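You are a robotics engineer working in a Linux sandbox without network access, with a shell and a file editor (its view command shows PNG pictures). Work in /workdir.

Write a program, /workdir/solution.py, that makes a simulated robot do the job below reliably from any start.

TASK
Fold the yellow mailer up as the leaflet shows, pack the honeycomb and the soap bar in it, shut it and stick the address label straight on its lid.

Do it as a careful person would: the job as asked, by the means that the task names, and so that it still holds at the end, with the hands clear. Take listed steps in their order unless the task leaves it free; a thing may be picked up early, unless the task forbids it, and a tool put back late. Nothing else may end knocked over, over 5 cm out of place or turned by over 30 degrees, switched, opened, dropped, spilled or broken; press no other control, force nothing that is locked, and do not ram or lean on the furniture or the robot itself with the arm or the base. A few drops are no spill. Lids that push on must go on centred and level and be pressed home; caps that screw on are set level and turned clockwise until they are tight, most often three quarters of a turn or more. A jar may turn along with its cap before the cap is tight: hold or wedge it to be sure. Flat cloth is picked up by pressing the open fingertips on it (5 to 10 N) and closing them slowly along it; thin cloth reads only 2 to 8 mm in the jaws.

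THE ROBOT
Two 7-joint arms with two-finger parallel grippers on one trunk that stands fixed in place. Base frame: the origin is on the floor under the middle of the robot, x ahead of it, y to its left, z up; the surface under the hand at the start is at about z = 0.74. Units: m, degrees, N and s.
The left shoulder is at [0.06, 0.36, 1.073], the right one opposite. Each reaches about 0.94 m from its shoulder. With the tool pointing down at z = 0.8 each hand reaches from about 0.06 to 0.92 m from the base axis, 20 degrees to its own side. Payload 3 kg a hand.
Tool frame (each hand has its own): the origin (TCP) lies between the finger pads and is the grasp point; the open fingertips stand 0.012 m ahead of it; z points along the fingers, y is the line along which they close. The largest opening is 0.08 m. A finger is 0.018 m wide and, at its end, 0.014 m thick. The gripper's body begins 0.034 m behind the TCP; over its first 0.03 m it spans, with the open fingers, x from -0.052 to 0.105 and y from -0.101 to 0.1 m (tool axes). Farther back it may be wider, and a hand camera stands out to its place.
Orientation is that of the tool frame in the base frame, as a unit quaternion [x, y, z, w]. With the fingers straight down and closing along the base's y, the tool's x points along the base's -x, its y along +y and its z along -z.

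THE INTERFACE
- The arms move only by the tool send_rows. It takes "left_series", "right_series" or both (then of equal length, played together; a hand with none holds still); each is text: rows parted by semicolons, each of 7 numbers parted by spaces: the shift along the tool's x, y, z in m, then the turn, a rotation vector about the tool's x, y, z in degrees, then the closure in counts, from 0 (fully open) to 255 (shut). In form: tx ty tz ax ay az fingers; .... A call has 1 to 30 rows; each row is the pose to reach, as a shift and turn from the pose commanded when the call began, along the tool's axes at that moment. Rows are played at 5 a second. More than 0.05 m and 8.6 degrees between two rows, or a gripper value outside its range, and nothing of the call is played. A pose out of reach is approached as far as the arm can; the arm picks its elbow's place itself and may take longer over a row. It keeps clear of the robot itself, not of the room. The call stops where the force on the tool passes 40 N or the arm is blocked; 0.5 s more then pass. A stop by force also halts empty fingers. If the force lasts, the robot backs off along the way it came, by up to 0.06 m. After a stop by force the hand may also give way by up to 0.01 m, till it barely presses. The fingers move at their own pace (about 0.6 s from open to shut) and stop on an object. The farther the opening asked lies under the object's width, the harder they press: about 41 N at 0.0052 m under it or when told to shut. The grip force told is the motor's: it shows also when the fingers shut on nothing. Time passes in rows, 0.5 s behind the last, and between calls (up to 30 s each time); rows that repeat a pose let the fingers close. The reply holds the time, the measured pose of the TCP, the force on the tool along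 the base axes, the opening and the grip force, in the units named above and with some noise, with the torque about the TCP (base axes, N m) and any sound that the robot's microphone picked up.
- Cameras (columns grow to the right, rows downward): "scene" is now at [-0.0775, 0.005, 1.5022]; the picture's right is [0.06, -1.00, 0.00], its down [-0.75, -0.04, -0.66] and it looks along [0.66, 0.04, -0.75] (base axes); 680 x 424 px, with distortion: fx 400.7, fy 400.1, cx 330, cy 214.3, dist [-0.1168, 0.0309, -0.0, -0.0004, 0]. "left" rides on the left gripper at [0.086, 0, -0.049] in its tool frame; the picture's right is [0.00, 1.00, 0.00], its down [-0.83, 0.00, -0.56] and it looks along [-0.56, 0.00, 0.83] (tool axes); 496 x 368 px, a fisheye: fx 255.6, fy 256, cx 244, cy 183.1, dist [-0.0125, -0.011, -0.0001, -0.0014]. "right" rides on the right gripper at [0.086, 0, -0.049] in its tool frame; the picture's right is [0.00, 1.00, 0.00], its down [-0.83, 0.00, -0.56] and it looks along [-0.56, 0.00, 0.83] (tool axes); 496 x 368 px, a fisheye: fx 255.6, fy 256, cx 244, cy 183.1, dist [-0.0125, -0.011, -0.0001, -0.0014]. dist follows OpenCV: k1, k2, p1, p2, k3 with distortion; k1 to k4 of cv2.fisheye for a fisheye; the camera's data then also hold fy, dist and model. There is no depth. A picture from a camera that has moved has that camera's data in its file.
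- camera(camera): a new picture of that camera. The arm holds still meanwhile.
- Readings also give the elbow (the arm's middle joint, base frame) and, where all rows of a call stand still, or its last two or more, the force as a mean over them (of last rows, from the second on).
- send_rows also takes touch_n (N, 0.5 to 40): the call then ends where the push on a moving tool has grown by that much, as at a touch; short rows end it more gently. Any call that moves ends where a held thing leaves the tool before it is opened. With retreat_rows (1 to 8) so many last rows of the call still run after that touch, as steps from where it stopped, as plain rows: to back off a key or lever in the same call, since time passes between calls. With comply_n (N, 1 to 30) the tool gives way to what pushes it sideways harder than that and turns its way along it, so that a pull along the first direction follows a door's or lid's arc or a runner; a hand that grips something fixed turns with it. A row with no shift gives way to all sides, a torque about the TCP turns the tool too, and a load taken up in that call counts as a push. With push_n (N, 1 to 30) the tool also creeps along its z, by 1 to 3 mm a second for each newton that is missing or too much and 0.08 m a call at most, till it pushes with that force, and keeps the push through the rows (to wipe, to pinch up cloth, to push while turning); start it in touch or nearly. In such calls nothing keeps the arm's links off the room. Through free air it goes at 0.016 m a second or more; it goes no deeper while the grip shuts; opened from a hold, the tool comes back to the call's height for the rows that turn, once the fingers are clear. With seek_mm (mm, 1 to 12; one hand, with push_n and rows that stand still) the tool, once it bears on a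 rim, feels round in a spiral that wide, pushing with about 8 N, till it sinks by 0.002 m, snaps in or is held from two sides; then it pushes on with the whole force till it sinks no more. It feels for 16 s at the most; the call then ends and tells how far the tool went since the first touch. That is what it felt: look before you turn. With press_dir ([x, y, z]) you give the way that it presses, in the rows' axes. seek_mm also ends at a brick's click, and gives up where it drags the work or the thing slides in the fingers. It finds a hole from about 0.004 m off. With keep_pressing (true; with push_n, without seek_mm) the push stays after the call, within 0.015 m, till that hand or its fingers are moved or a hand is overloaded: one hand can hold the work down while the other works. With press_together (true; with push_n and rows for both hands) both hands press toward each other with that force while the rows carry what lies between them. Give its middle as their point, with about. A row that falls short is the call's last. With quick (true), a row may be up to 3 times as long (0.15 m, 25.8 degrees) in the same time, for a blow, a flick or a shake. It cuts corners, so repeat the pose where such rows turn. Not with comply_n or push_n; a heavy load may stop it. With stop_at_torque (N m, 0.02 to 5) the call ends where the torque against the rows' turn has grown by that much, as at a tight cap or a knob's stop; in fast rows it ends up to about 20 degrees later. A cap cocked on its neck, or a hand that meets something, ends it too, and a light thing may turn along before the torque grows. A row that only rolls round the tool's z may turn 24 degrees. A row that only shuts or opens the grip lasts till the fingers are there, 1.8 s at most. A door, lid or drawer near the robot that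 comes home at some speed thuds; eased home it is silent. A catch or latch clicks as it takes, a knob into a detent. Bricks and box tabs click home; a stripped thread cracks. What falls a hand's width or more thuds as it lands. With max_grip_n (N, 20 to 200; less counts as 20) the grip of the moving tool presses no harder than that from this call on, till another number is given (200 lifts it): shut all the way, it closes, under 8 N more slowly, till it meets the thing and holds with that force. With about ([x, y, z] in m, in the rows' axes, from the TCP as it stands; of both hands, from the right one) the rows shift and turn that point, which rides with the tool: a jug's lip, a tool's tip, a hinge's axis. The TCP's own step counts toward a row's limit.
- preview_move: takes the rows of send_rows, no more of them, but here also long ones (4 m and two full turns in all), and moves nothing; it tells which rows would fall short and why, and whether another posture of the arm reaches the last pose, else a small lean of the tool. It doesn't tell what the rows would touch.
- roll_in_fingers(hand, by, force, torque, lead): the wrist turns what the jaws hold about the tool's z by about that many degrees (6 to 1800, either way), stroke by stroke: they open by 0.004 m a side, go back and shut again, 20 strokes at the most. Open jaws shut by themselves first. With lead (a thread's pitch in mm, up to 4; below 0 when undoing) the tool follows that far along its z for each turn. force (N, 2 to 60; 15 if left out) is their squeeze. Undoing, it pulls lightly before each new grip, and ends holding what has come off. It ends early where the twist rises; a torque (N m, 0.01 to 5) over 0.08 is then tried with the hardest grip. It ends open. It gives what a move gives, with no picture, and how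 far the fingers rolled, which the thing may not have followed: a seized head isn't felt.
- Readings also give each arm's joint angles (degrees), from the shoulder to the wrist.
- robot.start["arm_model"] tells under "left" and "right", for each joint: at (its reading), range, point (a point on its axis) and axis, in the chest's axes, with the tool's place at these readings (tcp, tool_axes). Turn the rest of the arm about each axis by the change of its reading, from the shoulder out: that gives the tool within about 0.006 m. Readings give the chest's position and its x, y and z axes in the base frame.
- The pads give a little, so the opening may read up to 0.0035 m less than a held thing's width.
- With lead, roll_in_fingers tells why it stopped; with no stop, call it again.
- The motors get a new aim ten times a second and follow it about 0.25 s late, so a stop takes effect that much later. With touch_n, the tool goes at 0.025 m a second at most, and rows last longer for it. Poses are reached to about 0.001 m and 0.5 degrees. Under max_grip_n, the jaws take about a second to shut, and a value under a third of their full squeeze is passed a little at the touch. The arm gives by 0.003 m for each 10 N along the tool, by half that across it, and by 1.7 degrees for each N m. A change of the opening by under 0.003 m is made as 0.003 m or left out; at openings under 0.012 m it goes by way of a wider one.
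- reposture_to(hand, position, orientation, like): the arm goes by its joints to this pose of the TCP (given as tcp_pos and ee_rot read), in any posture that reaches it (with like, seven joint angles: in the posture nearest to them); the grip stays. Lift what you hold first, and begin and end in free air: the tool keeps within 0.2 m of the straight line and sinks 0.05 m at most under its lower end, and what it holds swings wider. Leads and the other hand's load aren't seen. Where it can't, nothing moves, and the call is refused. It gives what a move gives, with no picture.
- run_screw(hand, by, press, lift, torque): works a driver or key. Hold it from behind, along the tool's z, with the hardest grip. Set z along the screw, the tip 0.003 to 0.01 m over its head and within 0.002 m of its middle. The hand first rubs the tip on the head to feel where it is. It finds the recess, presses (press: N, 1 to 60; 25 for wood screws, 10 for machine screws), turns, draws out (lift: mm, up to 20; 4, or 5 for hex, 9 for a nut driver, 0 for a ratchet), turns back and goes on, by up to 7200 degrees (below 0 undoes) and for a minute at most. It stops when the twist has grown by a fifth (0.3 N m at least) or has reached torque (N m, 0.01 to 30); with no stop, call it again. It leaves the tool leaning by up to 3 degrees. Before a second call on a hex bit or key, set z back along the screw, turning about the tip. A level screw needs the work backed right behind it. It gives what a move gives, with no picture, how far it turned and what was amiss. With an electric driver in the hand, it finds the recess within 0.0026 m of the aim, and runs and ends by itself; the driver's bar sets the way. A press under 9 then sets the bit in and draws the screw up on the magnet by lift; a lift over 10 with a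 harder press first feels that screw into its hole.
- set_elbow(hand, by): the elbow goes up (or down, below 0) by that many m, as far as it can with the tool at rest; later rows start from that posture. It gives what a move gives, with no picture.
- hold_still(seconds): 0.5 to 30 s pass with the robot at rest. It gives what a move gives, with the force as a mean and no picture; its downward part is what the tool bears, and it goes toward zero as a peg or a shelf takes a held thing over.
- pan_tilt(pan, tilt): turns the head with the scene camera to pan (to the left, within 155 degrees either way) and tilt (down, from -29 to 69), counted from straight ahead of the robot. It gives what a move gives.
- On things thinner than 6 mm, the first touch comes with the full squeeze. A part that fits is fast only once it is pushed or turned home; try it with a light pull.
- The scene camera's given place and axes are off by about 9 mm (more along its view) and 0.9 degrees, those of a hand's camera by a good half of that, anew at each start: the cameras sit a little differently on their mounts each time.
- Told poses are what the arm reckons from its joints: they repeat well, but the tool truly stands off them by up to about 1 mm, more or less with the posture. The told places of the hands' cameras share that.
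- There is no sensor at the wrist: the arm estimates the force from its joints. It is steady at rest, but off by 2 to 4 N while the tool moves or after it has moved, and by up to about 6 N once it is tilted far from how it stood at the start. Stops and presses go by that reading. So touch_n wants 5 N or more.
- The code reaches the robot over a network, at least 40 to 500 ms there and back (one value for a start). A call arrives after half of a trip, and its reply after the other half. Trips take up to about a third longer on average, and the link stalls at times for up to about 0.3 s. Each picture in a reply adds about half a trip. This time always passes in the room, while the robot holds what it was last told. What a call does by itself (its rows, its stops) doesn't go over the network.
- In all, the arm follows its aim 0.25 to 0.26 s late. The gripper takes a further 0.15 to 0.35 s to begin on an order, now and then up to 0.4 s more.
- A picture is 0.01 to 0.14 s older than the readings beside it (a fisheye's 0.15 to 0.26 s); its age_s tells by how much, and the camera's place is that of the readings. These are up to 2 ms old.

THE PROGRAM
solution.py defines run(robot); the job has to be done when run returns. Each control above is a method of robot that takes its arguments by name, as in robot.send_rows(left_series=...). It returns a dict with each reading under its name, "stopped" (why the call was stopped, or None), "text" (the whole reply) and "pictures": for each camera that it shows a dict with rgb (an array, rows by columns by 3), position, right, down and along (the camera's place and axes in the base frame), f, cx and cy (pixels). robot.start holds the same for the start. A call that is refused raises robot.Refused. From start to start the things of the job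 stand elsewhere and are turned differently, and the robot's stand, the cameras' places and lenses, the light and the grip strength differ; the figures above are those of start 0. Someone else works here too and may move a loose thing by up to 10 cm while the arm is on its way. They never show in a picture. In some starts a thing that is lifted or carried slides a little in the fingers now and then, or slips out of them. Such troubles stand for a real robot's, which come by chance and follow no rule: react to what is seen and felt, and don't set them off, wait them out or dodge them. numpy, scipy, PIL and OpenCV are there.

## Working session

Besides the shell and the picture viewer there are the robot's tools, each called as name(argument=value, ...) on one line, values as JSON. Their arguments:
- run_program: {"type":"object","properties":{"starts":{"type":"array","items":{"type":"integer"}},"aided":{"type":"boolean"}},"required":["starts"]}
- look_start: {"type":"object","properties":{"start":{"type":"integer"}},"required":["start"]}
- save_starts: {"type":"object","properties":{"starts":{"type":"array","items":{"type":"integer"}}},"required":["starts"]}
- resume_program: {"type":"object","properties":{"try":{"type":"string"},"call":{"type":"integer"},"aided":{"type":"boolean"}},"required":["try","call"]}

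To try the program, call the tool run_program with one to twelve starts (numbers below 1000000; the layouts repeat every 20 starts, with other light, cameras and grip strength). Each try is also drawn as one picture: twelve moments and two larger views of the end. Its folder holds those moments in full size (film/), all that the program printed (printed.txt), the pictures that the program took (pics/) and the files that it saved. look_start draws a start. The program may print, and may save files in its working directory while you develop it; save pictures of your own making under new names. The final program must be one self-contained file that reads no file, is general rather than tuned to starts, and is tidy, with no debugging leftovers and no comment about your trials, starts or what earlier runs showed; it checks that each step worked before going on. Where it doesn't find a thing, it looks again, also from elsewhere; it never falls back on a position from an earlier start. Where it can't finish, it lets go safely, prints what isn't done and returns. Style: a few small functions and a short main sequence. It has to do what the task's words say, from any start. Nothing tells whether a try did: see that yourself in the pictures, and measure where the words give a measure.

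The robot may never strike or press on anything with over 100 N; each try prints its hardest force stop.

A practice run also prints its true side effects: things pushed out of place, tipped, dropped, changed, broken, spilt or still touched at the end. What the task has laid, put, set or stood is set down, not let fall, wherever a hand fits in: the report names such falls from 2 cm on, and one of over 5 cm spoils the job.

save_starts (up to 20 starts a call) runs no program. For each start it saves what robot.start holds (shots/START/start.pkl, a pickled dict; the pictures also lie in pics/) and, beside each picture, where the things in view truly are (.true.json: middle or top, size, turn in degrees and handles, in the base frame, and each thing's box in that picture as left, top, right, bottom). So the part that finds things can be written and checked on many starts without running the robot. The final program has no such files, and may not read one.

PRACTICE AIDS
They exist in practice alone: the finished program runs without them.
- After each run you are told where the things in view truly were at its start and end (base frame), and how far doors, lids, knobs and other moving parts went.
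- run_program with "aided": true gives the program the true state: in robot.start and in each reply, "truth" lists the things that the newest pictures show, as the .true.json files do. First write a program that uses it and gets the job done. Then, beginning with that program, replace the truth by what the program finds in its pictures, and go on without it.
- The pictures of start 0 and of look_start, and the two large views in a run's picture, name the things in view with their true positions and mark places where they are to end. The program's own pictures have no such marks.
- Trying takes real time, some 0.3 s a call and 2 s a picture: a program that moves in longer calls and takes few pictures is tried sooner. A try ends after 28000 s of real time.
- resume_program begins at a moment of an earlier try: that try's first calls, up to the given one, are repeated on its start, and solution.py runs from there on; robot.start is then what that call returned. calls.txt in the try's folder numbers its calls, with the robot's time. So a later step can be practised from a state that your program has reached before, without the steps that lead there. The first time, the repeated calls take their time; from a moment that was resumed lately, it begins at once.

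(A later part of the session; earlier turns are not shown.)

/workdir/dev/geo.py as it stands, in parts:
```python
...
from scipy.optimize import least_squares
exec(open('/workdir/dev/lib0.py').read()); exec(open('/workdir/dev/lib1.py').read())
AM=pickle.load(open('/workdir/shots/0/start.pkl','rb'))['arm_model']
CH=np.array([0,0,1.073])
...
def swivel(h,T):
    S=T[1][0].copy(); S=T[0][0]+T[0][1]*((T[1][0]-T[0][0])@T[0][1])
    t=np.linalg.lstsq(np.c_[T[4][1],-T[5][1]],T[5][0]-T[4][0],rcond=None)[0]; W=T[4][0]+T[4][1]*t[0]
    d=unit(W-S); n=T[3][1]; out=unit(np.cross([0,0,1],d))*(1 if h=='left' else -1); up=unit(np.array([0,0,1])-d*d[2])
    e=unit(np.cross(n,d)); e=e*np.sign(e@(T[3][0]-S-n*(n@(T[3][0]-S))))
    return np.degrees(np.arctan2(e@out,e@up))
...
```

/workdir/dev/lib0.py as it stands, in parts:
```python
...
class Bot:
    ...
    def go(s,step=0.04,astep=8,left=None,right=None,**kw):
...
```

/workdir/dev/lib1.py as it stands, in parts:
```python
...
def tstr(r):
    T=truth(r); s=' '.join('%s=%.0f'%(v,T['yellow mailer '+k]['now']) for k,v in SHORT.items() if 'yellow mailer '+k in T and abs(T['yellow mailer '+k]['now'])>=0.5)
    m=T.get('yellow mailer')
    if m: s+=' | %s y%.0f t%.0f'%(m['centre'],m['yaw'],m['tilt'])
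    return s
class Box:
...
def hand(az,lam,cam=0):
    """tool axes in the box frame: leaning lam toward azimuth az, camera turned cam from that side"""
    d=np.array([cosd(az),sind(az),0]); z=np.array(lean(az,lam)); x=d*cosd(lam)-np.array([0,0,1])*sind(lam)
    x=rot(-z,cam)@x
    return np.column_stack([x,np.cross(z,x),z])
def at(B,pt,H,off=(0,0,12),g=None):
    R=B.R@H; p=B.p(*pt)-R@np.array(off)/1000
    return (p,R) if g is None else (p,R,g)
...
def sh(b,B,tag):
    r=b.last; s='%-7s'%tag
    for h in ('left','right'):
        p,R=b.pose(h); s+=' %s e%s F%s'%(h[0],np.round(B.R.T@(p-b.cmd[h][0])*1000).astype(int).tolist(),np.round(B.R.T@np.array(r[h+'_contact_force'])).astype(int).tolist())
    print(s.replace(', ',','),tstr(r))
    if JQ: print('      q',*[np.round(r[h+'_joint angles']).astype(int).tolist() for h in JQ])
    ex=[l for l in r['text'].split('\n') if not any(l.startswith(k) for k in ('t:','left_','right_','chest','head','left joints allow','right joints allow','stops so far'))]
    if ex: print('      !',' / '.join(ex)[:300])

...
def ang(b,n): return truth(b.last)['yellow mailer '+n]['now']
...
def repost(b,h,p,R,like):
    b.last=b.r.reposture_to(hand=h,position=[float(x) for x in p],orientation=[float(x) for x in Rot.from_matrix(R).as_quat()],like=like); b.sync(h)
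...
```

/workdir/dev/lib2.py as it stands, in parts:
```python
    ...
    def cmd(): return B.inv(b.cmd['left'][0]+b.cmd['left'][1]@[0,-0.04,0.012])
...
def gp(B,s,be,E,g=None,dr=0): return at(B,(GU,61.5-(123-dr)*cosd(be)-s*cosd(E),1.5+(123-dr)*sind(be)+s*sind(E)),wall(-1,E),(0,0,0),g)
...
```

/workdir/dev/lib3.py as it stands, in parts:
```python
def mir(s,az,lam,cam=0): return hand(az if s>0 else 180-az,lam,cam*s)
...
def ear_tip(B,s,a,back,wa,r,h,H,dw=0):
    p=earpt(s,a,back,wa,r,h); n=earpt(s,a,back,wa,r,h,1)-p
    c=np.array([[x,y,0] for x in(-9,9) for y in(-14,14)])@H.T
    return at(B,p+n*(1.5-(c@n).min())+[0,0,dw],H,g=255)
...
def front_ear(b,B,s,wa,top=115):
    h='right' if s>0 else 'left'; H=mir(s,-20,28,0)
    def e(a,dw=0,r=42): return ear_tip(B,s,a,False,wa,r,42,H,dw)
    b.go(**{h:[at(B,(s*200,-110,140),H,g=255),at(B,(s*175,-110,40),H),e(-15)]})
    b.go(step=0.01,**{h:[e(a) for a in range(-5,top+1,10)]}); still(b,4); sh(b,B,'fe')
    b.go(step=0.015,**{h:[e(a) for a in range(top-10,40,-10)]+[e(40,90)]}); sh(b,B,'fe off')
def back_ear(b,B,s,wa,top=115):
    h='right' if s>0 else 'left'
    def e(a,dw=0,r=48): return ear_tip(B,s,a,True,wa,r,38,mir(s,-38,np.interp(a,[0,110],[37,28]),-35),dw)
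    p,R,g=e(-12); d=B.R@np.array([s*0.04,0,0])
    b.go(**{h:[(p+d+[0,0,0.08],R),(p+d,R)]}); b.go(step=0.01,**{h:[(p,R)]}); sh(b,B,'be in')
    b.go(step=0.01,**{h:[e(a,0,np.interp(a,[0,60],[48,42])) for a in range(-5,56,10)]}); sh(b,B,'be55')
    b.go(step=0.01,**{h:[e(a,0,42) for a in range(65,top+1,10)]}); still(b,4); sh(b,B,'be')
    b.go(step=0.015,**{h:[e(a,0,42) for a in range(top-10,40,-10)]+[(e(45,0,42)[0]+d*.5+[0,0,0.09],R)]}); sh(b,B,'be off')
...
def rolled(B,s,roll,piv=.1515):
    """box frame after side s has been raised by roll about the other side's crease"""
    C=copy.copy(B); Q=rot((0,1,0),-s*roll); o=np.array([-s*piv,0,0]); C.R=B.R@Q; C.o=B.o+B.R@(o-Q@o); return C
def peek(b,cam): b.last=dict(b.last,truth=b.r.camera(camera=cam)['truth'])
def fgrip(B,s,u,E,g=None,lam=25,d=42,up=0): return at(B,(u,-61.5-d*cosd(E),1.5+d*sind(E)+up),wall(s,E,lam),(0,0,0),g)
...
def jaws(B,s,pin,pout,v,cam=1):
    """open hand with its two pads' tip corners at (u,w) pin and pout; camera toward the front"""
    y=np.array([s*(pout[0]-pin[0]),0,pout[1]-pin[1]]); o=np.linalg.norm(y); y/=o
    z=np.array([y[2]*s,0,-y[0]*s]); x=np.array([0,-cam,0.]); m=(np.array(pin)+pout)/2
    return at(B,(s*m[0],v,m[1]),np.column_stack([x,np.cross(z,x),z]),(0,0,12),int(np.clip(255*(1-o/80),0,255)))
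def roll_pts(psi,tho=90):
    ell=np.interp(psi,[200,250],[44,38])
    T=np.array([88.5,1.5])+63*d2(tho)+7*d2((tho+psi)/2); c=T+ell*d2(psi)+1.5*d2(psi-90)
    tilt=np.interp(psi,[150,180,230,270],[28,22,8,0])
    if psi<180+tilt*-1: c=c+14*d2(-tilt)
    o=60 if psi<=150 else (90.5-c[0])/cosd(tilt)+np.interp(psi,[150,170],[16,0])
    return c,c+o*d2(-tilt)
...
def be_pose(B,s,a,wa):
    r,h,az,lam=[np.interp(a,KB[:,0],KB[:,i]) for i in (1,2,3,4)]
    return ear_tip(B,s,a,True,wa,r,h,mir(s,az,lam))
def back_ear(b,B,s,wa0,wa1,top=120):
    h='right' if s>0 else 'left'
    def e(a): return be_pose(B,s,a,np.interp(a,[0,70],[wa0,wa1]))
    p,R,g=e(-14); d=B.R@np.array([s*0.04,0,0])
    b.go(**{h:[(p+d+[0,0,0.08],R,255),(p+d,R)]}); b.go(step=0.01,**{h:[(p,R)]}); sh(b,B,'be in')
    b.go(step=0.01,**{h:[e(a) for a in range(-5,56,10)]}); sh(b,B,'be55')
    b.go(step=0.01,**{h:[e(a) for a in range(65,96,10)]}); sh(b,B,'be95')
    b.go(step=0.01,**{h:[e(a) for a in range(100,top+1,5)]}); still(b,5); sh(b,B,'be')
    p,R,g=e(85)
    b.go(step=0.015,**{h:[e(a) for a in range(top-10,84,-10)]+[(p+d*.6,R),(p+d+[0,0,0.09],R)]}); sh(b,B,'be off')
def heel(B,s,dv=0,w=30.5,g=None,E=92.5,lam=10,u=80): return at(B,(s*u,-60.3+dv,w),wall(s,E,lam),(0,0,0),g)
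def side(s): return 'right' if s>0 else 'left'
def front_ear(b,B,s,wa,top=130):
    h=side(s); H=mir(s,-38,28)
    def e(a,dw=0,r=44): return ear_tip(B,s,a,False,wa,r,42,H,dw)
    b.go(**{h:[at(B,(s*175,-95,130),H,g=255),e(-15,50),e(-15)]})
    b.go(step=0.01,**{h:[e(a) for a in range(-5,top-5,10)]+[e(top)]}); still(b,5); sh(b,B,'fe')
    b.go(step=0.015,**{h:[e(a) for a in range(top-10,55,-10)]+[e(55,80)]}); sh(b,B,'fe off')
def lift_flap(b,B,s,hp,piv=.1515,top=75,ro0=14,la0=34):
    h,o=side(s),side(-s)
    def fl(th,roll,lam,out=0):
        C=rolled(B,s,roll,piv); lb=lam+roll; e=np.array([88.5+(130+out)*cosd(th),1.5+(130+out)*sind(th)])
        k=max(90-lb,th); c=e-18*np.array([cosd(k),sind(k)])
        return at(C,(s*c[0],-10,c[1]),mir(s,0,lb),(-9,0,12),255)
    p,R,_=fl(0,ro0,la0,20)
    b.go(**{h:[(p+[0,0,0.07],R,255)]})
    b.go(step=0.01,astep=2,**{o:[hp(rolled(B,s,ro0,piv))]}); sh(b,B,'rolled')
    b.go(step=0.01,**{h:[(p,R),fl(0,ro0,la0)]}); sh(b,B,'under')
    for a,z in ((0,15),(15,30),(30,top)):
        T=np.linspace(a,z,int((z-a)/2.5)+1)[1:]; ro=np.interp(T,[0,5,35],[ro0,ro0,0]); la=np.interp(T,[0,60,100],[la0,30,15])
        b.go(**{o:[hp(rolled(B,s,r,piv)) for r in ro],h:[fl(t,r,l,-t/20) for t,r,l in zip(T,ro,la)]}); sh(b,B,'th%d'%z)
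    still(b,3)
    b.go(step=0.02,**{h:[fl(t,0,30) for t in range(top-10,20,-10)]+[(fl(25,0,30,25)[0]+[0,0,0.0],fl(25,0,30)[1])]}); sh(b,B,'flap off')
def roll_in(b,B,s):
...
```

View /workdir/runs/044_start0/film.png

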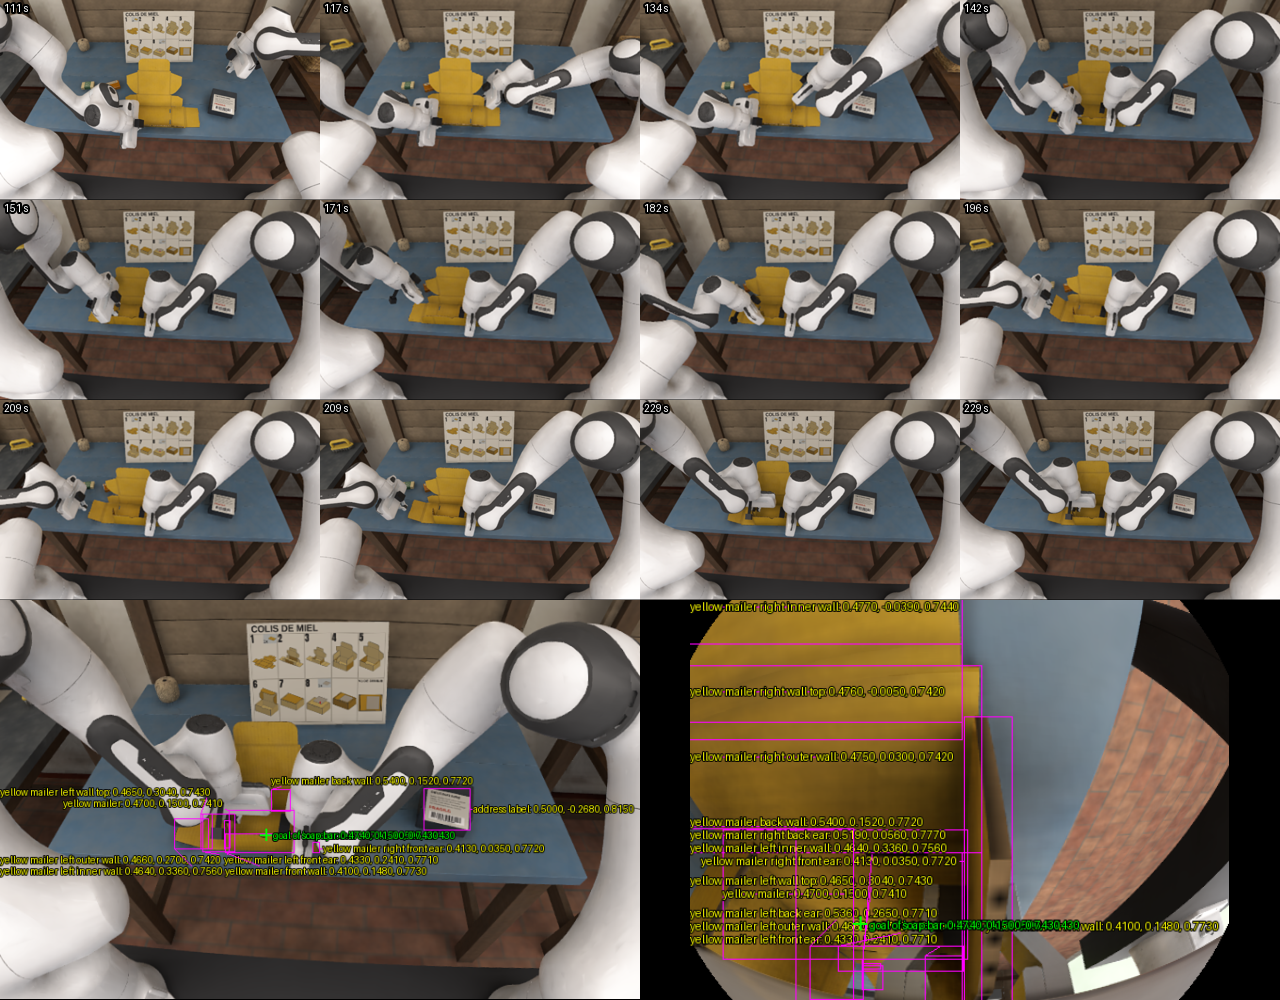

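```bash
cd /workdir
cat > dev/kin.py <<'E'
exec(open('/workdir/dev/geo.py').read()); exec(open('/workdir/dev/lib2.py').read()); exec(open('/workdir/dev/lib3.py').read())
LO=np.array([r[0] for r in AM['left']['range']]); HI=np.array([r[1] for r in AM['left']['range']])
def rodr(a,t):
    K=np.array([[0,-a[2],a[1]],[a[2],0,-a[0]],[-a[1],a[0],0]]); return np.eye(3)+np.sin(t)*K+(1-np.cos(t))*K@K
ARR={h:[np.array(AM[h][k],float) for k in ('at','point','axis','tcp','tool_axes')] for h in AM if h in('left','right')}
def fk(h,q):
    at_,P,A,tcp,TA=ARR[h]; R=np.eye(3); t=np.zeros(3); T=[]
    for i in range(7):
        ax=R@A[i]; ax=ax/np.linalg.norm(ax); pt=R@P[i]+t; Q=rodr(ax,np.radians(q[i]-at_[i])); R=Q@R; t=Q@(t-pt)+pt; T.append((pt+CH,ax))
    return R@tcp+t+CH,R@TA.T,T
def step_to(h,q,p,R,sw=None,n=30):
    q=np.array(q,float)
    for _ in range(n):
        a,A,T=fk(h,q); e=np.r_[p-a,Rot.from_matrix(R@A.T).as_rotvec()*0.3]
        J=np.array([np.r_[np.cross(ax,a-pt),ax*0.3] for pt,ax in T]).T
        if sw is not None:
            s0=swivel(h,T); g=[(swivel(h,fk(h,q+d*0.1)[2])-s0)/0.1 for d in np.eye(7)]
            J=np.vstack([J,np.array(g)*0.1]); e=np.r_[e,np.radians(sw-s0)*0.1]
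        if np.linalg.norm(e)<2e-4: break
        d=np.degrees(J.T@np.linalg.solve(J@J.T+1e-5*np.eye(len(e)),e)); q=np.clip(q+d*min(1,20/np.abs(d).max()),LO,HI)
    return q,np.linalg.norm(e[:6])*1000
def track(h,q,path):
    out=[]; a,A,_=fk(h,q)
    for w in path:
        p,R=w[:2]; rv=Rot.from_matrix(R@A.T).as_rotvec(); n=int(max(np.linalg.norm(p-a)/0.015,np.linalg.norm(rv)/0.08))+1
        for i in range(1,n+1):
            q,e=step_to(h,q,a+(p-a)*i/n,Rot.from_rotvec(rv*i/n).as_matrix()@A,n=8); out.append(np.r_[q,e])
        a,A=p,R
    return np.array(out)
def seed(h,p,R,sw):
    best=None
    for q0 in ([-30,50,60,125,-50,60,-50],[-100,54,106,140,-54,72,-55],[0,0,0,130,0,60,-90],[0,0,0,130,0,60,40]):
        q,e=step_to(h,q0,p,R,sw,60); e+=abs(swivel(h,fk(h,q)[2])-sw)+(50 if q[5]<0 else 0)
        if best is None or e<best[1]: best=(q,e)
        if e<2: break
    return best
def study(name,h,path,sws=(-20,0,20,40,60,75,90)):
    s='%-14s'%name
    for sw in sws:
        q,e=seed(h,*path[0][:2],sw)
        if e>5: s+=' | %3d: ---------- '%sw; continue
        Q=track(h,q,path); m=np.minimum(Q[:,:7]-LO,HI-Q[:,:7]).min(0); m[5]=99
        s+=' | %3d: %3.0f j%d%3.0f%s>%3.0f'%(sw,Q[:,5].min(),m.argmin()+1,m.min(),'!' if Q[:,7].max()>2 else ' ',swivel(h,fk(h,Q[-1,:7])[2]))
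    print(s)
E
cat > dev/k1.py <<'E'
exec(open('/workdir/dev/kin.py').read())
for x,y in ((0.51,0.15),(0.6,0.15),(0.51,0.05),(0.6,0.05)):
    B=Box(x,y,-90); print('box',x,y,'  swivel: min q6, nearest limit, end swivel')
    for s in (-1,1):
        h=side(s)
        study(h[0]+' back ear',h,[be_pose(B,s,a,88) for a in (-12,25,60,90,115,135)])
        study(h[0]+' front ear',h,[ear_tip(B,s,a,False,90,44,42,mir(s,-38,28)) for a in (-12,60,135)])
        study(h[0]+' flap',h,[at(B,(s*u,-10,w),mir(s,0,l),(-9,0,12)) for u,w,l in ((230,70,34),(170,90,30),(105,115,18))])
        study(h[0]+' roll',h,[jaws(B,s,*roll_pts(a,t),0) for a,t in ((35,35),(100,72),(150,88),(210,90),(270,90))])
        study(h[0]+' hold',h,[fgrip(B,s,s*55,E) for E in (63,90)])
    study('r heel','right',[heel(B,1,32,100),heel(B,1),heel(rolled(B,-1,14),1)])
    study('l swing','left',[gp(B,36,b,60+b*.4) for b in (0,30,60,90,135)])
E
time python3 dev/k1.py
```

```text
box 0.51 0.15   swivel: min q6, nearest limit, end swivel
l back ear     | -20:   6 j4 35 >-11 |   0:  -7 j4 35 >  1 |  20: -33 j4 34!> 35 |  40: -14 j4 24 >  4 |  60: -14 j4 24 >  1 |  75:  17 j2 15 > 49 |  90:  42 j2  2 > 82
l front ear    | -20:  35 j4 17 >-25 |   0:  14 j4 20 >  1 |  20:  -5 j1 10 > 21 |  40:   7 j4 23 > 42 |  60:  27 j4 18 > 65 |  75:  39 j2 16 > 80 |  90:  51 j2  2 > 95
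l flap         | -20:  35 j4 29 > -9 |   0:  29 j4 27 >  1 |  20:  25 j4 26 >  9 |  40:  23 j4 25 > 24 |  60:  35 j4 29 > 45 |  75:  50 j2 20 > 65 |  90:  64 j2  6 > 83
l roll         | -20:  28 j4 33 >-23 |   0:  16 j4 31 > -5 |  20:  13 j4 29 >  2 |  40:  16 j4 29 > 14 |  60:  33 j4 32 > 40 |  75:  48 j2 19 > 61 |  90:  62 j2  5 > 79
l hold         | -20:  33 j7 15 >-18 |   0: ----------  |  20: ----------  |  40: -25 j5  3 >  8 |  60:  10 j5 21 > 43 |  75:  32 j2 21 > 66 |  90:  44 j2  8 > 86
r back ear     | -20:  12 j2 47 >-34 |   0:   0 j2 51 >-28 |  20:  -7 j2 52 >-27 |  40: -11 j2 42 >-21 |  60: -10 j2 24 > -1 |  75:  20 j2 12 > 56 |  90:  37 j2  0 > 82
r front ear    | -20:  15 j4 44 >-23 |   0: ----------  |  20:   3 j7 25 > 17 |  40:  22 j4 42 > 42 |  60:  37 j2 28 > 62 |  75:  49 j2 15 > 77 |  90:  60 j2  2 > 92
r flap         | -20:  39 j4 40 >-23 |   0:  24 j4 40 > -3 |  20:  13 j4 37 >  6 |  40:   7 j4 34 > 26 |  60:  24 j2 32 > 53 |  75:  36 j2 18 > 68 |  90:  49 j2  5 > 84
r roll         | -20:  38 j4 45 >-35 |   0:  22 j4 44 >-15 |  20:  10 j4 39 > -3 |  40:  13 j4 41 > 30 |  60:  29 j2 29 > 52 |  75:  42 j2 16 > 66 |  90:  54 j2  3 > 81
r hold         | -20:   6 j3  0!>-11 |   0: -28 j5  1 > 11 |  20:  -5 j5 30 > 33 |  40:  15 j5 34 > 44 |  60:  34 j2 24 > 64 |  75:  47 j2 11 > 80 |  90:  58 j2  0 > 93
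r heel         | -20:  29 j4 52 >-12 |   0:   9 j4 47 > 14 |  20:   7 j4 45 > 26 |  40:  18 j2 44 > 41 |  60:  35 j2 27 > 63 |  75:  48 j2 13 > 79 |  90:  60 j2  0 > 94
l swing        | -20: ----------  |   0:   2 j4 21 >  5 |  20:  14 j4 24 > 37 |  40:  34 j4 23 > 53 |  60:  57 j4 20 > 67 |  75:  71 j2 16 > 80 |  90:  80 j2  5 > 95
box 0.6 0.15   swivel: min q6, nearest limit, end swivel
l back ear     | -20:  16 j4 49 >-20 |   0:   6 j4 47 > -9 |  20:   0 j4 44 > -5 |  40:  -3 j4 40 > -1 |  60:  -3 j2 25 >  2 |  75:  14 j2 13 > 32 |  90:  41 j2  1 > 72
l front ear    | -20:  35 j4 31 >-23 |   0:  14 j4 33 >  1 |  20:  -2 j4 35 > 20 |  40:  10 j4 33 > 43 |  60:  27 j2 28 > 63 |  75:  40 j2 15 > 78 |  90:  52 j2  1 > 93
l flap         | -20:  44 j4 46 >-15 |   0:  35 j4 44 >  0 |  20:  30 j4 43 > 12 |  40:  30 j4 43 > 26 |  60:  40 j2 32 > 47 |  75:  52 j2 18 > 64 |  90:  64 j2  4 > 82
l roll         | -20:  35 j4 50 >-25 |   0:  25 j4 48 > -8 |  20:  22 j4 46 >  4 |  40:  25 j4 46 > 19 |  60:  38 j2 31 > 41 |  75:  50 j2 17 > 59 |  90:  63 j2  4 > 77
l hold         | -20:  34 j7 23 >-20 |   0:  16 j7  5 >  1 |  20: ----------  |  40: -33 j5 19!> -2 |  60:  17 j2 30 > 55 |  75:  33 j2 17 > 72 |  90:  44 j2  4 > 88
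r back ear     | -20:  21 j2 39 >-39 |   0:  11 j2 44 >-31 |  20:   4 j2 45 >-26 |  40:  -0 j2 35 >-17 |  60:   2 j2 21 >  2 |  75:  19 j2 10 > 38 |  90: ---------- 
r front ear    | -20:  18 j2 50 >-25 |   0:   2 j2 56 > -6 |  20:   4 j2 47 > 27 |  40:  20 j2 37 > 45 |  60:  35 j2 24 > 63 |  75:  46 j2 13 > 77 |  90:  57 j2  1 > 92
r flap         | -20:  45 j4 56 >-25 |   0:  31 j4 55 > -6 |  20:  21 j4 51 >  7 |  40:  17 j2 48 > 26 |  60:  28 j2 29 > 50 |  75:  40 j2 16 > 67 |  90:  51 j2  3 > 82
r roll         | -20:  43 j2 40 >-35 |   0:  30 j2 49 >-16 |  20:  18 j2 52 >  1 |  40:  20 j2 43 > 26 |  60:  33 j2 27 > 49 |  75:  45 j2 15 > 64 |  90:  56 j2  3 > 79
r hold         | -20:  10 j5 41 >-15 |   0: ----------  |  20:  -3 j2 40 > 41 |  40:  17 j2 32 > 51 |  60:  33 j2 19 > 68 |  75:  44 j2  8 > 81 |  90:  55 j2  0 > 92
r heel         | -20:  33 j2 53 >-11 |   0:  19 j2 58 > 11 |  20:  17 j2 51 > 28 |  40:  25 j2 39 > 44 |  60:  39 j2 23 > 64 |  75:  51 j2 10 > 80 |  90:  60 j2  0 > 92
l swing        | -20: ----------  |   0:  -1 j4  2!>-168 |  20:  18 j4 24!> 10 |  40:  36 j4 22!> 26 |  60:  55 j4 18!>-164 |  75:  67 j2 14!> 54 |  90:  76 j2  5!> 80
box 0.51 0.05   swivel: min q6, nearest limit, end swivel
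l back ear     | -20:   6 j4 40 >-15 |   0: -10 j4 39 > -8 |  20: -33 j4 39!> 30 |  40: -16 j4 29 > -7 |  60: -16 j2 28 > -4 |  75:  18 j2 15 > 54 |  90:  40 j2  1 > 84
l front ear    | -20:  29 j4 23 >-24 |   0:   7 j4 27 >  2 |  20: ----------  |  40:  11 j4 26 > 39 |  60:  30 j4 22 > 62 |  75:  42 j2 17 > 78 |  90:  54 j2  3 > 93
l flap         | -20:  36 j4 33 >-14 |   0:  26 j4 31 >  1 |  20:  20 j4 28 >  9 |  40:  17 j4 26 > 22 |  60:  30 j4 30 > 45 |  75:  44 j2 20 > 65 |  90:  58 j2  6 > 83
l roll         | -20:  33 j4 35 >-28 |   0:  19 j4 33 > -8 |  20:  13 j4 30 >  1 |  40:  14 j4 30 > 17 |  60:  30 j2 33 > 44 |  75:  45 j2 19 > 62 |  90:  59 j2  4 > 79
l hold         | -20:  25 j3 16 >-14 |   0: ----------  |  20: ----------  |  40: -29 j5 12 > -1 |  60:  18 j5 21 > 49 |  75:  37 j2 20 > 70 |  90:  51 j2  7 > 89
r back ear     | -20:   8 j4 47 >-24 |   0:  -5 j4 46 >-18 |  20: -33 j2 45!> 25 |  40: -14 j4 37 >-16 |  60: -14 j2 26 > -6 |  75:  19 j2 13 > 57 |  90:  39 j2  1 > 84
r front ear    | -20:  22 j4 32 >-23 |   0:  -2 j5 23 >  6 |  20:  -3 j7 12 > 11 |  40:  16 j4 33 > 40 |  60:  34 j4 29 > 62 |  75:  46 j2 17 > 77 |  90:  57 j2  3 > 92
r flap         | -20:  38 j4 35 >-19 |   0:  24 j4 34 > -0 |  20:  16 j4 31 >  8 |  40:  11 j4 28 > 22 |  60:  26 j4 33 > 48 |  75:  40 j2 19 > 67 |  90:  53 j2  5 > 83
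r roll         | -20:  36 j4 39 >-31 |   0:  21 j4 37 >-11 |  20:  11 j4 33 > -1 |  40:  13 j4 34 > 23 |  60:  30 j2 32 > 48 |  75:  44 j2 18 > 64 |  90:  56 j2  3 > 80
r hold         | -20:  15 j3  0 > -8 |   0: ----------  |  20: -25 j5 11 >  6 |  40:   2 j5 23 > 34 |  60:  27 j5 26 > 58 |  75:  42 j2 17 > 75 |  90:  55 j2  2 > 92
r heel         | -20:  31 j4 41 >-15 |   0:   9 j4 37 > 14 |  20:   5 j4 34 > 28 |  40:  17 j4 39 > 42 |  60:  35 j2 28 > 64 |  75:  49 j2 14 > 80 |  90:  62 j2  0 > 95
l swing        | -20: -33 j5  0!>-78 |   0:  10 j4 30 > 16 |  20:  23 j4 33 > 41 |  40:  43 j2 28 > 57 |  60:  63 j2 20 > 72 |  75:  77 j2 12 > 84 |  90:  87 j2  3 > 98
box 0.6 0.05   swivel: min q6, nearest limit, end swivel
l back ear     | -20:  17 j2 51 >-25 |   0:   6 j4 51 >-15 |  20:  -0 j4 49 >-12 |  40:  -4 j2 40 > -7 |  60:  -4 j2 25 > -0 |  75:  14 j2 12 > 34 |  90:  39 j2  0 > 72
l front ear    | -20:  29 j4 35 >-24 |   0:   9 j4 38 >  1 |  20: ----------  |  40:  12 j4 38 > 42 |  60:  29 j2 27 > 63 |  75:  42 j2 15 > 77 |  90:  54 j2  1 > 92
l flap         | -20:  43 j4 49 >-18 |   0:  33 j4 47 > -1 |  20:  27 j4 44 > 11 |  40:  25 j4 44 > 25 |  60:  35 j2 32 > 46 |  75:  47 j2 18 > 64 |  90:  59 j2  4 > 81
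l roll         | -20:  39 j4 51 >-29 |   0:  27 j4 49 >-10 |  20:  21 j4 46 >  3 |  40:  23 j4 47 > 20 |  60:  35 j2 30 > 43 |  75:  47 j2 17 > 60 |  90:  60 j2  4 > 77
l hold         | -20:  26 j7 30 >-17 |   0:   4 j7  4 >  6 |  20: ----------  |  40: -33 j5 24!> -6 |  60:  21 j2 30 > 57 |  75:  37 j2 17 > 74 |  90:  48 j2  3 > 90
r back ear     | -20:  18 j2 48 >-32 |   0:   8 j2 53 >-23 |  20:   1 j2 49 >-19 |  40:  -3 j2 38 >-13 |  60:  -2 j2 23 > -1 |  75:  16 j2 11 > 36 |  90: ---------- 
r front ear    | -20:  23 j4 43 >-24 |   0:   6 j4 47 >  0 |  20:  -8 j7 46 > 15 |  40:  16 j2 41 > 43 |  60:  32 j2 26 > 62 |  75:  44 j2 14 > 77 |  90:  55 j2  1 > 92
r flap         | -20:  44 j4 51 >-21 |   0:  32 j4 50 > -3 |  20:  23 j4 47 > 10 |  40:  20 j4 45 > 25 |  60:  31 j2 31 > 48 |  75:  43 j2 17 > 65 |  90:  55 j2  4 > 82
r roll         | -20:  41 j2 48 >-32 |   0:  29 j4 53 >-13 |  20:  20 j4 49 >  1 |  40:  21 j2 47 > 22 |  60:  34 j2 30 > 46 |  75:  46 j2 16 > 62 |  90:  58 j2  3 > 78
r hold         | -20:  18 j5 31 >-15 |   0: -33 j7  0!> 55 |  20: -33 j5 16!> -3 |  40:   6 j5 32 > 44 |  60:  28 j2 26 > 62 |  75:  41 j2 13 > 77 |  90:  52 j2  0 > 93
r heel         | -20:  34 j4 54 >-13 |   0:  19 j4 50 > 11 |  20:  15 j4 48 > 29 |  40:  24 j2 41 > 45 |  60:  39 j2 25 > 65 |  75:  52 j2 11 > 81 |  90:  62 j2  0 > 93
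l swing        | -20: ----------  |   0:  10 j2 30!> 18 |  20:  26 j2 26!> 31 |  40:  43 j2 21!> 43 |  60:  60 j2 17!> 58 |  75:  72 j2 13!> 74 |  90:  82 j2  4!> 93
real	0m17.905s
user	0m17.921s
sys	0m0.084s
```

```bash
cd /workdir
python3 - <<'E'
import re
s=open('/workdir/dev/lib3.py').read()
s+='''
def elbow(b,h,z=1.075):
    e=b.last[h+'_elbow'][2]
    if abs(e-z)>0.02: b.last=b.r.set_elbow(hand=h,by=float(z-e))
'''
s=s.replace("b.go(**{h:[(p+d+[0,0,0.08],R,255),(p+d,R)]}); b.go(step=0.01,**{h:[(p,R)]}); sh(b,B,'be in')","b.go(**{h:[(p+d+[0,0,0.08],R,255)]}); elbow(b,h); b.go(**{h:[(p+d,R)]}); b.go(step=0.01,**{h:[(p,R)]}); sh(b,B,'be in')")
s=s.replace("    b.go(**{h:[(p+[0,0,0.07],R,255)]})\n","    b.go(**{h:[(p+[0,0,0.07],R,255)]}); elbow(b,h)\n")
open('/workdir/dev/lib3.py','w').write(s)
s=open('/workdir/dev/lib1.py').read()
s=s.replace("    print(s.replace(', ',','),tstr(r))\n","    print(s.replace(', ',','),tstr(r),flush=True)\n")
open('/workdir/dev/lib1.py','w').write(s)
E
cat > dev/e25.py <<'E'
def run(robot):
    b=Bot(robot); b.grip['left']=255; b.grip['right']=255
    B=Box(0.471,0.15,-90); b.cmd['right']=heel(Box(0.47,0.15,-90),1)
    b.go(left=[at(B,(-170,-60,180),hand(180,0))])
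    repost(b,'left',*at(B,(-220,0,180),hand(180,10)),[-90,88,100,140,-60,60,-55]); print(b.last['left_joint angles'],b.last['left_elbow'])
    back_ear(b,B,-1,88,88,133); print(b.last['left_joint angles'],b.last['left_elbow'])
    front_ear(b,B,-1,91,133)
    peek(b,'scene'); sh(b,B,'ears')
    lift_flap(b,B,-1,lambda C:heel(C,1,g=255),top=85)
    peek(b,'scene'); sh(b,B,'flap')
    if ang(b,'left outer wall')<20: return
    roll_in(b,B,-1)
    peek(b,'scene'); peek(b,'right'); sh(b,B,'end')
E
cat dev/lib0.py dev/lib1.py dev/lib2.py dev/lib3.py dev/e25.py > solution.py
```

```text
(no output)
```

resume_program(try="043_start0", call=81, aided=true)

```text
start 0: the program ran to its end; ended at 243 s after 38 calls; force stops 0; side effects: hp box front is still touched; hp box right front ear is still touched; hp box left inner is still touched; picture: runs/045_start0/film.png
truly, at the start (base frame, m): yellow mailer middle [0.515, 0.03, 0.741], turned -97.0 degrees; honeycomb middle [0.651, 0.3, 0.75], turned 115.0 degrees; yellow mailer inside top [0.519, 0.029, 0.743], turned -97.0 degrees; soap bar middle [0.652, 0.439, 0.749], turned 99.0 degrees; address label middle [0.5, -0.268, 0.815], turned -104.0 degrees; yellow mailer left inner wall middle [0.539, 0.218, 0.741], turned to 0.0 degrees (shut 90.0, open 0.0); yellow mailer left wall top middle [0.535, 0.184, 0.741], turned to 0.0 degrees (shut 90.0, open 0.0); yellow mailer left outer wall middle [0.53, 0.149, 0.741], turned to 0.0 degrees (shut 90.0, open 0.0); yellow mailer right front ear middle [0.409, -0.069, 0.741], turned to -0.0 degrees (shut 90.0, open 0.0); yellow mailer left front ear middle [0.438, 0.153, 0.741], turned to -0.0 degrees (shut 90.0, open 0.0); yellow mailer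 right outer wall middle [0.499, -0.089, 0.741], turned to 0.0 degrees (shut 90.0, open 0.0); yellow mailer front wall middle [0.423, 0.042, 0.741], turned to 0.0 degrees (shut 90.0, open 0.0); yellow mailer left back ear middle [0.62, 0.13, 0.741], turned to 0.0 degrees (shut 90.0, open 0.0); yellow mailer right wall top middle [0.494, -0.124, 0.741], turned to 0.0 degrees (shut 90.0, open 0.0); yellow mailer right inner wall middle [0.49, -0.158, 0.741], turned to 0.0 degrees (shut 90.0, open 0.0); yellow mailer right back ear middle [0.591, -0.093, 0.741], turned to 0.0 degrees (shut 90.0, open 0.0)
truly, at the end (base frame, m): yellow mailer middle [0.473, 0.151, 0.742], turned -90.0 degrees; yellow mailer inside top [0.477, 0.151, 0.743], turned -90.0 degrees; soap bar middle [0.652, 0.439, 0.749], turned 99.0 degrees; address label middle [0.5, -0.268, 0.815], turned -104.0 degrees; yellow mailer left inner wall middle [0.473, 0.23, 0.778], turned to 122.9 degrees (shut 90.0, open 0.0); yellow mailer left outer wall middle [0.473, 0.239, 0.773], turned to 90.4 degrees (shut 90.0, open 0.0); yellow mailer left wall top middle [0.473, 0.236, 0.807], turned to 51.3 degrees (shut 90.0, open 0.0); yellow mailer right front ear middle [0.412, 0.038, 0.772], turned to -0.9 degrees (shut 90.0, open 0.0); yellow mailer left front ear middle [0.439, 0.235, 0.772], turned to 89.9 degrees (shut 90.0, open 0.0); yellow mailer left back ear middle [0.512, 0.236, 0.776], turned to 89.9 degrees (shut 90.0, open 0.0); yellow mailer front wall middle [0.412, 0.15, 0.773], turned to 90.5 degrees (shut 90.0, open 0.0); yellow mailer right outer wall middle [0.474, 0.031, 0.742], turned to 0.7 degrees (shut 90.0, open 0.0); yellow mailer right wall top middle [0.474, -0.004, 0.743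], turned to 1.3 degrees (shut 90.0, open 0.0); yellow mailer right back ear middle [0.515, 0.058, 0.776], turned to 72.2 degrees (shut 90.0, open 0.0); yellow mailer back wall middle [0.54, 0.151, 0.773], turned to 80.3 degrees (shut 90.0, open 0.0); yellow mailer left lid wing middle [0.557, 0.252, 0.863], turned to -1.3 degrees (shut 90.0, open 0.0)
truly, parts that move: yellow mailer left inner wall turns from 90 (shut) to 0 (open) degrees: 0 at the start, 0 to 123.9 on the way, 122.9 at the end; yellow mailer left wall top turns from 90 (shut) to 0 (open) degrees: 0 at the start, -0.1 to 63.8 on the way, 51.3 at the end; yellow mailer left outer wall turns from 90 (shut) to 0 (open) degrees: 0 at the start, 0 to 90.4 on the way, 90.4 at the end; yellow mailer right front ear turns from 90 (shut) to 0 (open) degrees: -0 at the start, -1.8 to -0 on the way, -0.9 at the end; yellow mailer left front ear turns from 90 (shut) to 0 (open) degrees: -0 at the start, -0 to 133.3 on the way, 89.9 at the end; yellow mailer right outer wall turns from 90 (shut) to 0 (open) degrees: 0 at the start, 0 to 2.3 on the way, 0.7 at the end; yellow mailer front wall turns from 90 (shut) to 0 (open) degrees: 0 at the start, 0 to 91.4 on the way, 90.5 at the end; yellow mailer left back ear turns from 90 (shut) to 0 (open) degrees: 0 at the start, 0 to 116.8 on the way, 89.9 at the end
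 Rt=5 Ri=2 | [0.473, 0.145, 0.762] y-90 t9
th30    l e[0,1,-1] F[-4,-2,1] r e[0,1,0] F[3,-2,6] F=90 B=77 lfe=78 rfe=-1 lbe=67 rbe=74 Lo=16 Lt=15 Li=14 Ro=2 Rt=1 Ri=1 | [0.473, 0.148, 0.746] y-90 t2
th85    l e[1,1,0] F[-1,-2,0] r e[0,2,1] F[2,-1,7] F=90 lfe=89 rfe=-2 lbe=85 rbe=74 Lo=76 Lt=16 Li=7 Ro=1 Rt=1 Ri=1 lw=-1 | [0.474, 0.148, 0.742] y-90 t0
flap off l e[0,0,-1] F[1,-2,1] r e[0,3,1] F[2,-1,7] F=90 B=77 lfe=86 rfe=-2 lbe=71 rbe=74 Lo=39 Lt=9 Li=1 Ro=1 Rt=1 Ri=1 | [0.474, 0.148, 0.742] y-90 t0
flap    l e[0,0,-1] F[1,-2,1] r e[0,3,1] F[2,-1,7] F=90 B=77 lfe=86 rfe=-2 lbe=71 rbe=74 Lo=39 Lt=9 Li=1 Ro=1 Rt=1 Ri=1 | [0.474, 0.148, 0.742] y-90 t0
turned  l e[0,1,-1] F[-1,-1,2] r e[0,3,2] F[1,-2,8] F=90 B=77 lfe=86 rfe=-2 lbe=70 rbe=74 Lo=39 Lt=9 Li=1 Ro=1 Rt=1 Ri=1 | [0.475, 0.148, 0.742] y-90 t0
150     l e[0,0,-1] F[-6,-1,3] r e[0,3,1] F[3,0,8] F=90 lfe=90 rfe=-2 lbe=94 rbe=74 Lo=90 Lt=43 Li=13 Ro=1 Rt=1 Ri=1 lw=-1 | [0.474, 0.148, 0.742] y-90 t1
165 o57 f1 l e[0,1,-1] F[1,-1,4] r e[0,3,1] F[2,-2,7] F=90 B=77 lfe=90 rfe=-2 lbe=96 rbe=74 Lo=90 Lt=58 Li=14 Ro=1 Rt=1 lw=-1 | [0.474, 0.148, 0.742] y-90 t0
180 o54 f0 l e[1,1,0] F[-4,-1,5] r e[0,3,1] F[4,-2,7] F=90 B=77 lfe=90 rfe=-2 lbe=98 rbe=74 Lo=90 Lt=64 Li=24 Ro=1 Rt=1 lw=-1 | [0.474, 0.148, 0.742] y-90 t0
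195 o54 f1 l e[0,1,0] F[-1,0,6] r e[0,3,1] F[2,-1,6] F=90 B=77 lfe=90 rfe=-2 lbe=97 rbe=74 Lo=90 Lt=58 Li=46 Ro=1 Rt=1 lw=-1 | [0.474, 0.148, 0.742] y-90 t0
210 o48 f0 l e[1,1,0] F[-1,-2,4] r e[0,3,1] F[1,-1,6] F=90 B=77 lfe=90 rfe=-2 lbe=93 rbe=74 Lo=89 Lt=53 Li=68 Ro=1 Rt=1 lw=-1 | [0.474, 0.148, 0.742] y-90 t0
225 o38 f4 l e[1,1,0] F[3,-1,5] r e[0,3,1] F[1,-1,6] F=90 B=77 lfe=90 rfe=-2 lbe=89 rbe=74 Lo=88 Lt=46 Li=90 Ro=1 Rt=1 lw=-1 | [0.474, 0.148, 0.742] y-90 t0
240 o31 f8 l e[2,0,2] F[3,-2,8] r e[-1,2,1] F[-1,-1,6] F=90 B=78 lfe=90 rfe=-2 lbe=89 rbe=73 Lo=89 Lt=40 Li=106 Ro=1 Rt=1 lw=-1 | [0.474, 0.149, 0.742] y-90 t0
255 o31 f2 l e[0,0,0] F[1,-1,5] r e[0,0,0] F[0,-1,2] F=90 B=78 lfe=90 rfe=-1 lbe=89 rbe=72 Lo=89 Lt=41 Li=107 Ro=1 Rt=1 lw=-1 | [0.474, 0.149, 0.742] y-90 t0
      ! stopped in row 1 (left hand): the held thing left the tool; the commanded pose is now the measured one
270 o11 f22 l e[1,1,2] F[4,-4,7] r e[-1,0,0] F[-4,-1,0] F=90 B=80 lfe=90 rfe=-1 lbe=90 rbe=72 Lo=90 Lt=51 Li=124 Ro=1 Rt=1 lw=-1 | [0.473, 0.151, 0.742] y-90 t0
end     l e[1,1,2] F[4,-4,7] r e[-1,0,0] F[-4,-1,0] F=90 B=80 lfe=90 rfe=-1 lbe=90 rbe=72 Lo=90 Lt=51 Li=123 Ro=1 Rt=1 lw=-1 | [0.473, 0.151, 0.742] y-90 t0
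```

```bash
cd /workdir; head -16 runs/045_start0/printed.txt | cut -c1-230; tail -32 runs/045_start0/calls.txt | tr '\n' ';'; ls runs/045_start0/pics
```

```text
[-102.8, 73.4, 96.8, 146.6, -67.6, 73.1, -48.4] [0.0728, 0.6709, 1.1731]
be in   l e[0,0,-1] F[-2,-1,1] r e[0,3,1] F[0,-1,7] F=90 B=77 rbe=75 Ro=1 lw=-1 | [0.474, 0.148, 0.742] y-90 t0
be55    l e[0,0,0] F[-4,0,1] r e[0,3,1] F[0,0,7] F=90 rfe=-1 lbe=53 rbe=75 Ro=1 lw=-1 | [0.473, 0.148, 0.742] y-90 t0
be95    l e[0,1,-1] F[-3,-2,0] r e[0,3,2] F[1,0,7] F=90 B=77 rfe=-1 lbe=87 rbe=76 Ro=1 lw=-1 | [0.474, 0.148, 0.743] y-91 t1
be      l e[0,1,-1] F[-1,-5,1] r e[-1,3,2] F[0,0,8] F=90 B=77 rfe=-0 lbe=116 rbe=76 Ro=1 lid=-2 lw=-1 | [0.475, 0.148, 0.743] y-91 t1
be off  l e[1,1,-2] F[0,-2,0] r e[0,3,1] F[2,-1,7] F=90 rfe=-1 lbe=67 rbe=76 Ro=1 lw=-1 | [0.475, 0.148, 0.742] y-90 t0
[-94.6, 54.2, 78.1, 152.9, -80.7, 25.8, -1.7] [0.119, 0.632, 1.2439]
fe      l e[0,1,-1] F[-2,0,2] r e[1,3,1] F[3,-1,8] F=90 B=77 lfe=133 rfe=-1 lbe=67 rbe=75 Ro=1 | [0.473, 0.148, 0.742] y-90 t0
fe off  l e[0,1,-1] F[0,-2,-1] r e[0,3,1] F[2,-1,8] F=90 lfe=78 rfe=-1 lbe=67 rbe=75 Ro=1 lw=-1 | [0.474, 0.148, 0.742] y-90 t0
ears    l e[0,1,-1] F[0,-2,-1] r e[0,3,1] F[2,-1,8] F=90 lfe=78 rfe=-1 lbe=67 rbe=75 Ro=1 lw=-1 | [0.474, 0.148, 0.742] y-90 t0
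rolled  l e[1,1,-1] F[0,-2,0] r e[0,2,0] F[2,-1,3] F=90 B=77 lfe=78 rfe=-1 lbe=67 rbe=75 Ro=2 Rt=8 Ri=4 | [0.473, 0.144, 0.776] y-90 t14
under   l e[-1,0,-1] F[-5,-2,2] r e[1,2,0] F[4,-1,3] F=90 B=77 lfe=78 rfe=-1 lbe=67 rbe=75 Lo=2 Lt=0 Ro=2 Rt=7 Ri=3 | [0.473, 0.143, 0.775] y-90 t13
th15    l e[0,1,0] F[0,0,2] r e[1,2,0] F[4,-2,4] F=90 B=77 lfe=78 rfe=-1 lbe=67 rbe=75 Lo=10 Lt=8 Li=7 Ro=2 Rt=5 Ri=2 | [0.473, 0.145, 0.762] y-90 t9
th30    l e[0,1,-1] F[-4,-2,1] r e[0,1,0] F[3,-2,6] F=90 B=77 lfe=78 rfe=-1 lbe=67 rbe=74 Lo=16 Lt=15 Li=14 Ro=2 Rt=1 Ri=1 | [0.473, 0.148, 0.746] y-90 t2
th85    l e[1,1,0] F[-1,-2,0] r e[0,2,1] F[2,-1,7] F=90 lfe=89 rfe=-2 lbe=85 rbe=74 Lo=76 Lt=16 Li=7 Ro=1 Rt=1 Ri=1 lw=-1 | [0.474, 0.148, 0.742] y-90 t0
flap off l e[0,0,-1] F[1,-2,1] r e[0,3,1] F[2,-1,7] F=90 B=77 lfe=86 rfe=-2 lbe=71 rbe=74 Lo=39 Lt=9 Li=1 Ro=1 Rt=1 Ri=1 | [0.474, 0.148, 0.742] y-90 t0
88 164.3 s send_rows;89 166.4 s send_rows;90 172.0 s hold_still;91 175.9 s send_rows;92 180.9 s send_rows;93 184.6 s send_rows;94 190.2 s hold_still;95 193.5 s send_rows;96 193.6 s camera;97 195.4 s send_rows;98 198.6 s set_elbow;99 200.7 s send_rows;100 203.6 s send_rows;101 205.4 s send_rows;102 207.3 s send_rows;103 212.0 s send_rows;104 213.0 s send_rows;105 216.7 s hold_still;106 219.9 s send_rows;107 220.1 s camera;108 223.4 s send_rows;109 226.8 s send_rows;110 228.9 s send_rows;111 230.6 s send_rows;112 232.0 s send_rows;113 233.2 s send_rows;114 235.3 s send_rows;115 237.8 s send_rows;116 239.7 s send_rows;117 242.5 s send_rows;118 242.7 s camera;119 242.9 s camera;127_scene.json
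127_scene.png
140_scene.json
140_scene.png
152_scene.json
152_scene.png
153_right.json
153_right.png
```

```bash
cd /workdir; cat > dev/e26.py <<'E'
def run(robot):
    b=Bot(robot); b.grip['right']=255; b.grip['left']=255
    B=Box(0.473,0.151,-90)
    def rp(psi,g=None):
        p,R,k=jaws(B,-1,*roll_pts(psi),0); return p,R,(k if g is None else g)
    sh(b,B,'start'); print(b.last['left_opening'])
    b.go(left=[rp(270,190)]*4); sh(b,B,'loose'); print(b.last['left_opening'])
    b.go(right=[heel(B,1,0,32,10)]*4+[heel(B,1,0,38,10),heel(B,1,30,38,10)]); sh(b,B,'open')
    b.go(step=0.002,right=[heel(B,1,30,32)]); sh(b,B,'land')
    for dv,w in ((20,31),(10,30),(0,29)):
        b.go(step=0.003,right=[heel(B,1,dv,w)]); sh(b,B,'drag%d'%dv)
    b.go(right=[heel(B,1,0,29,255)]*6); sh(b,B,'shut')
    for g in (205,215,222,230,255):
        b.go(left=[rp(270,g)]*4); sh(b,B,'g%d o%.1f f%.0f'%(g,b.last['left_opening']*1000,b.last['left_finger_force']))
    b.go(left=[rp(270,150)]*4); sh(b,B,'let go')
    peek(b,'left')
E
cat dev/lib0.py dev/lib1.py dev/lib2.py dev/lib3.py dev/e26.py > solution.py
```

```text
(no output)
```

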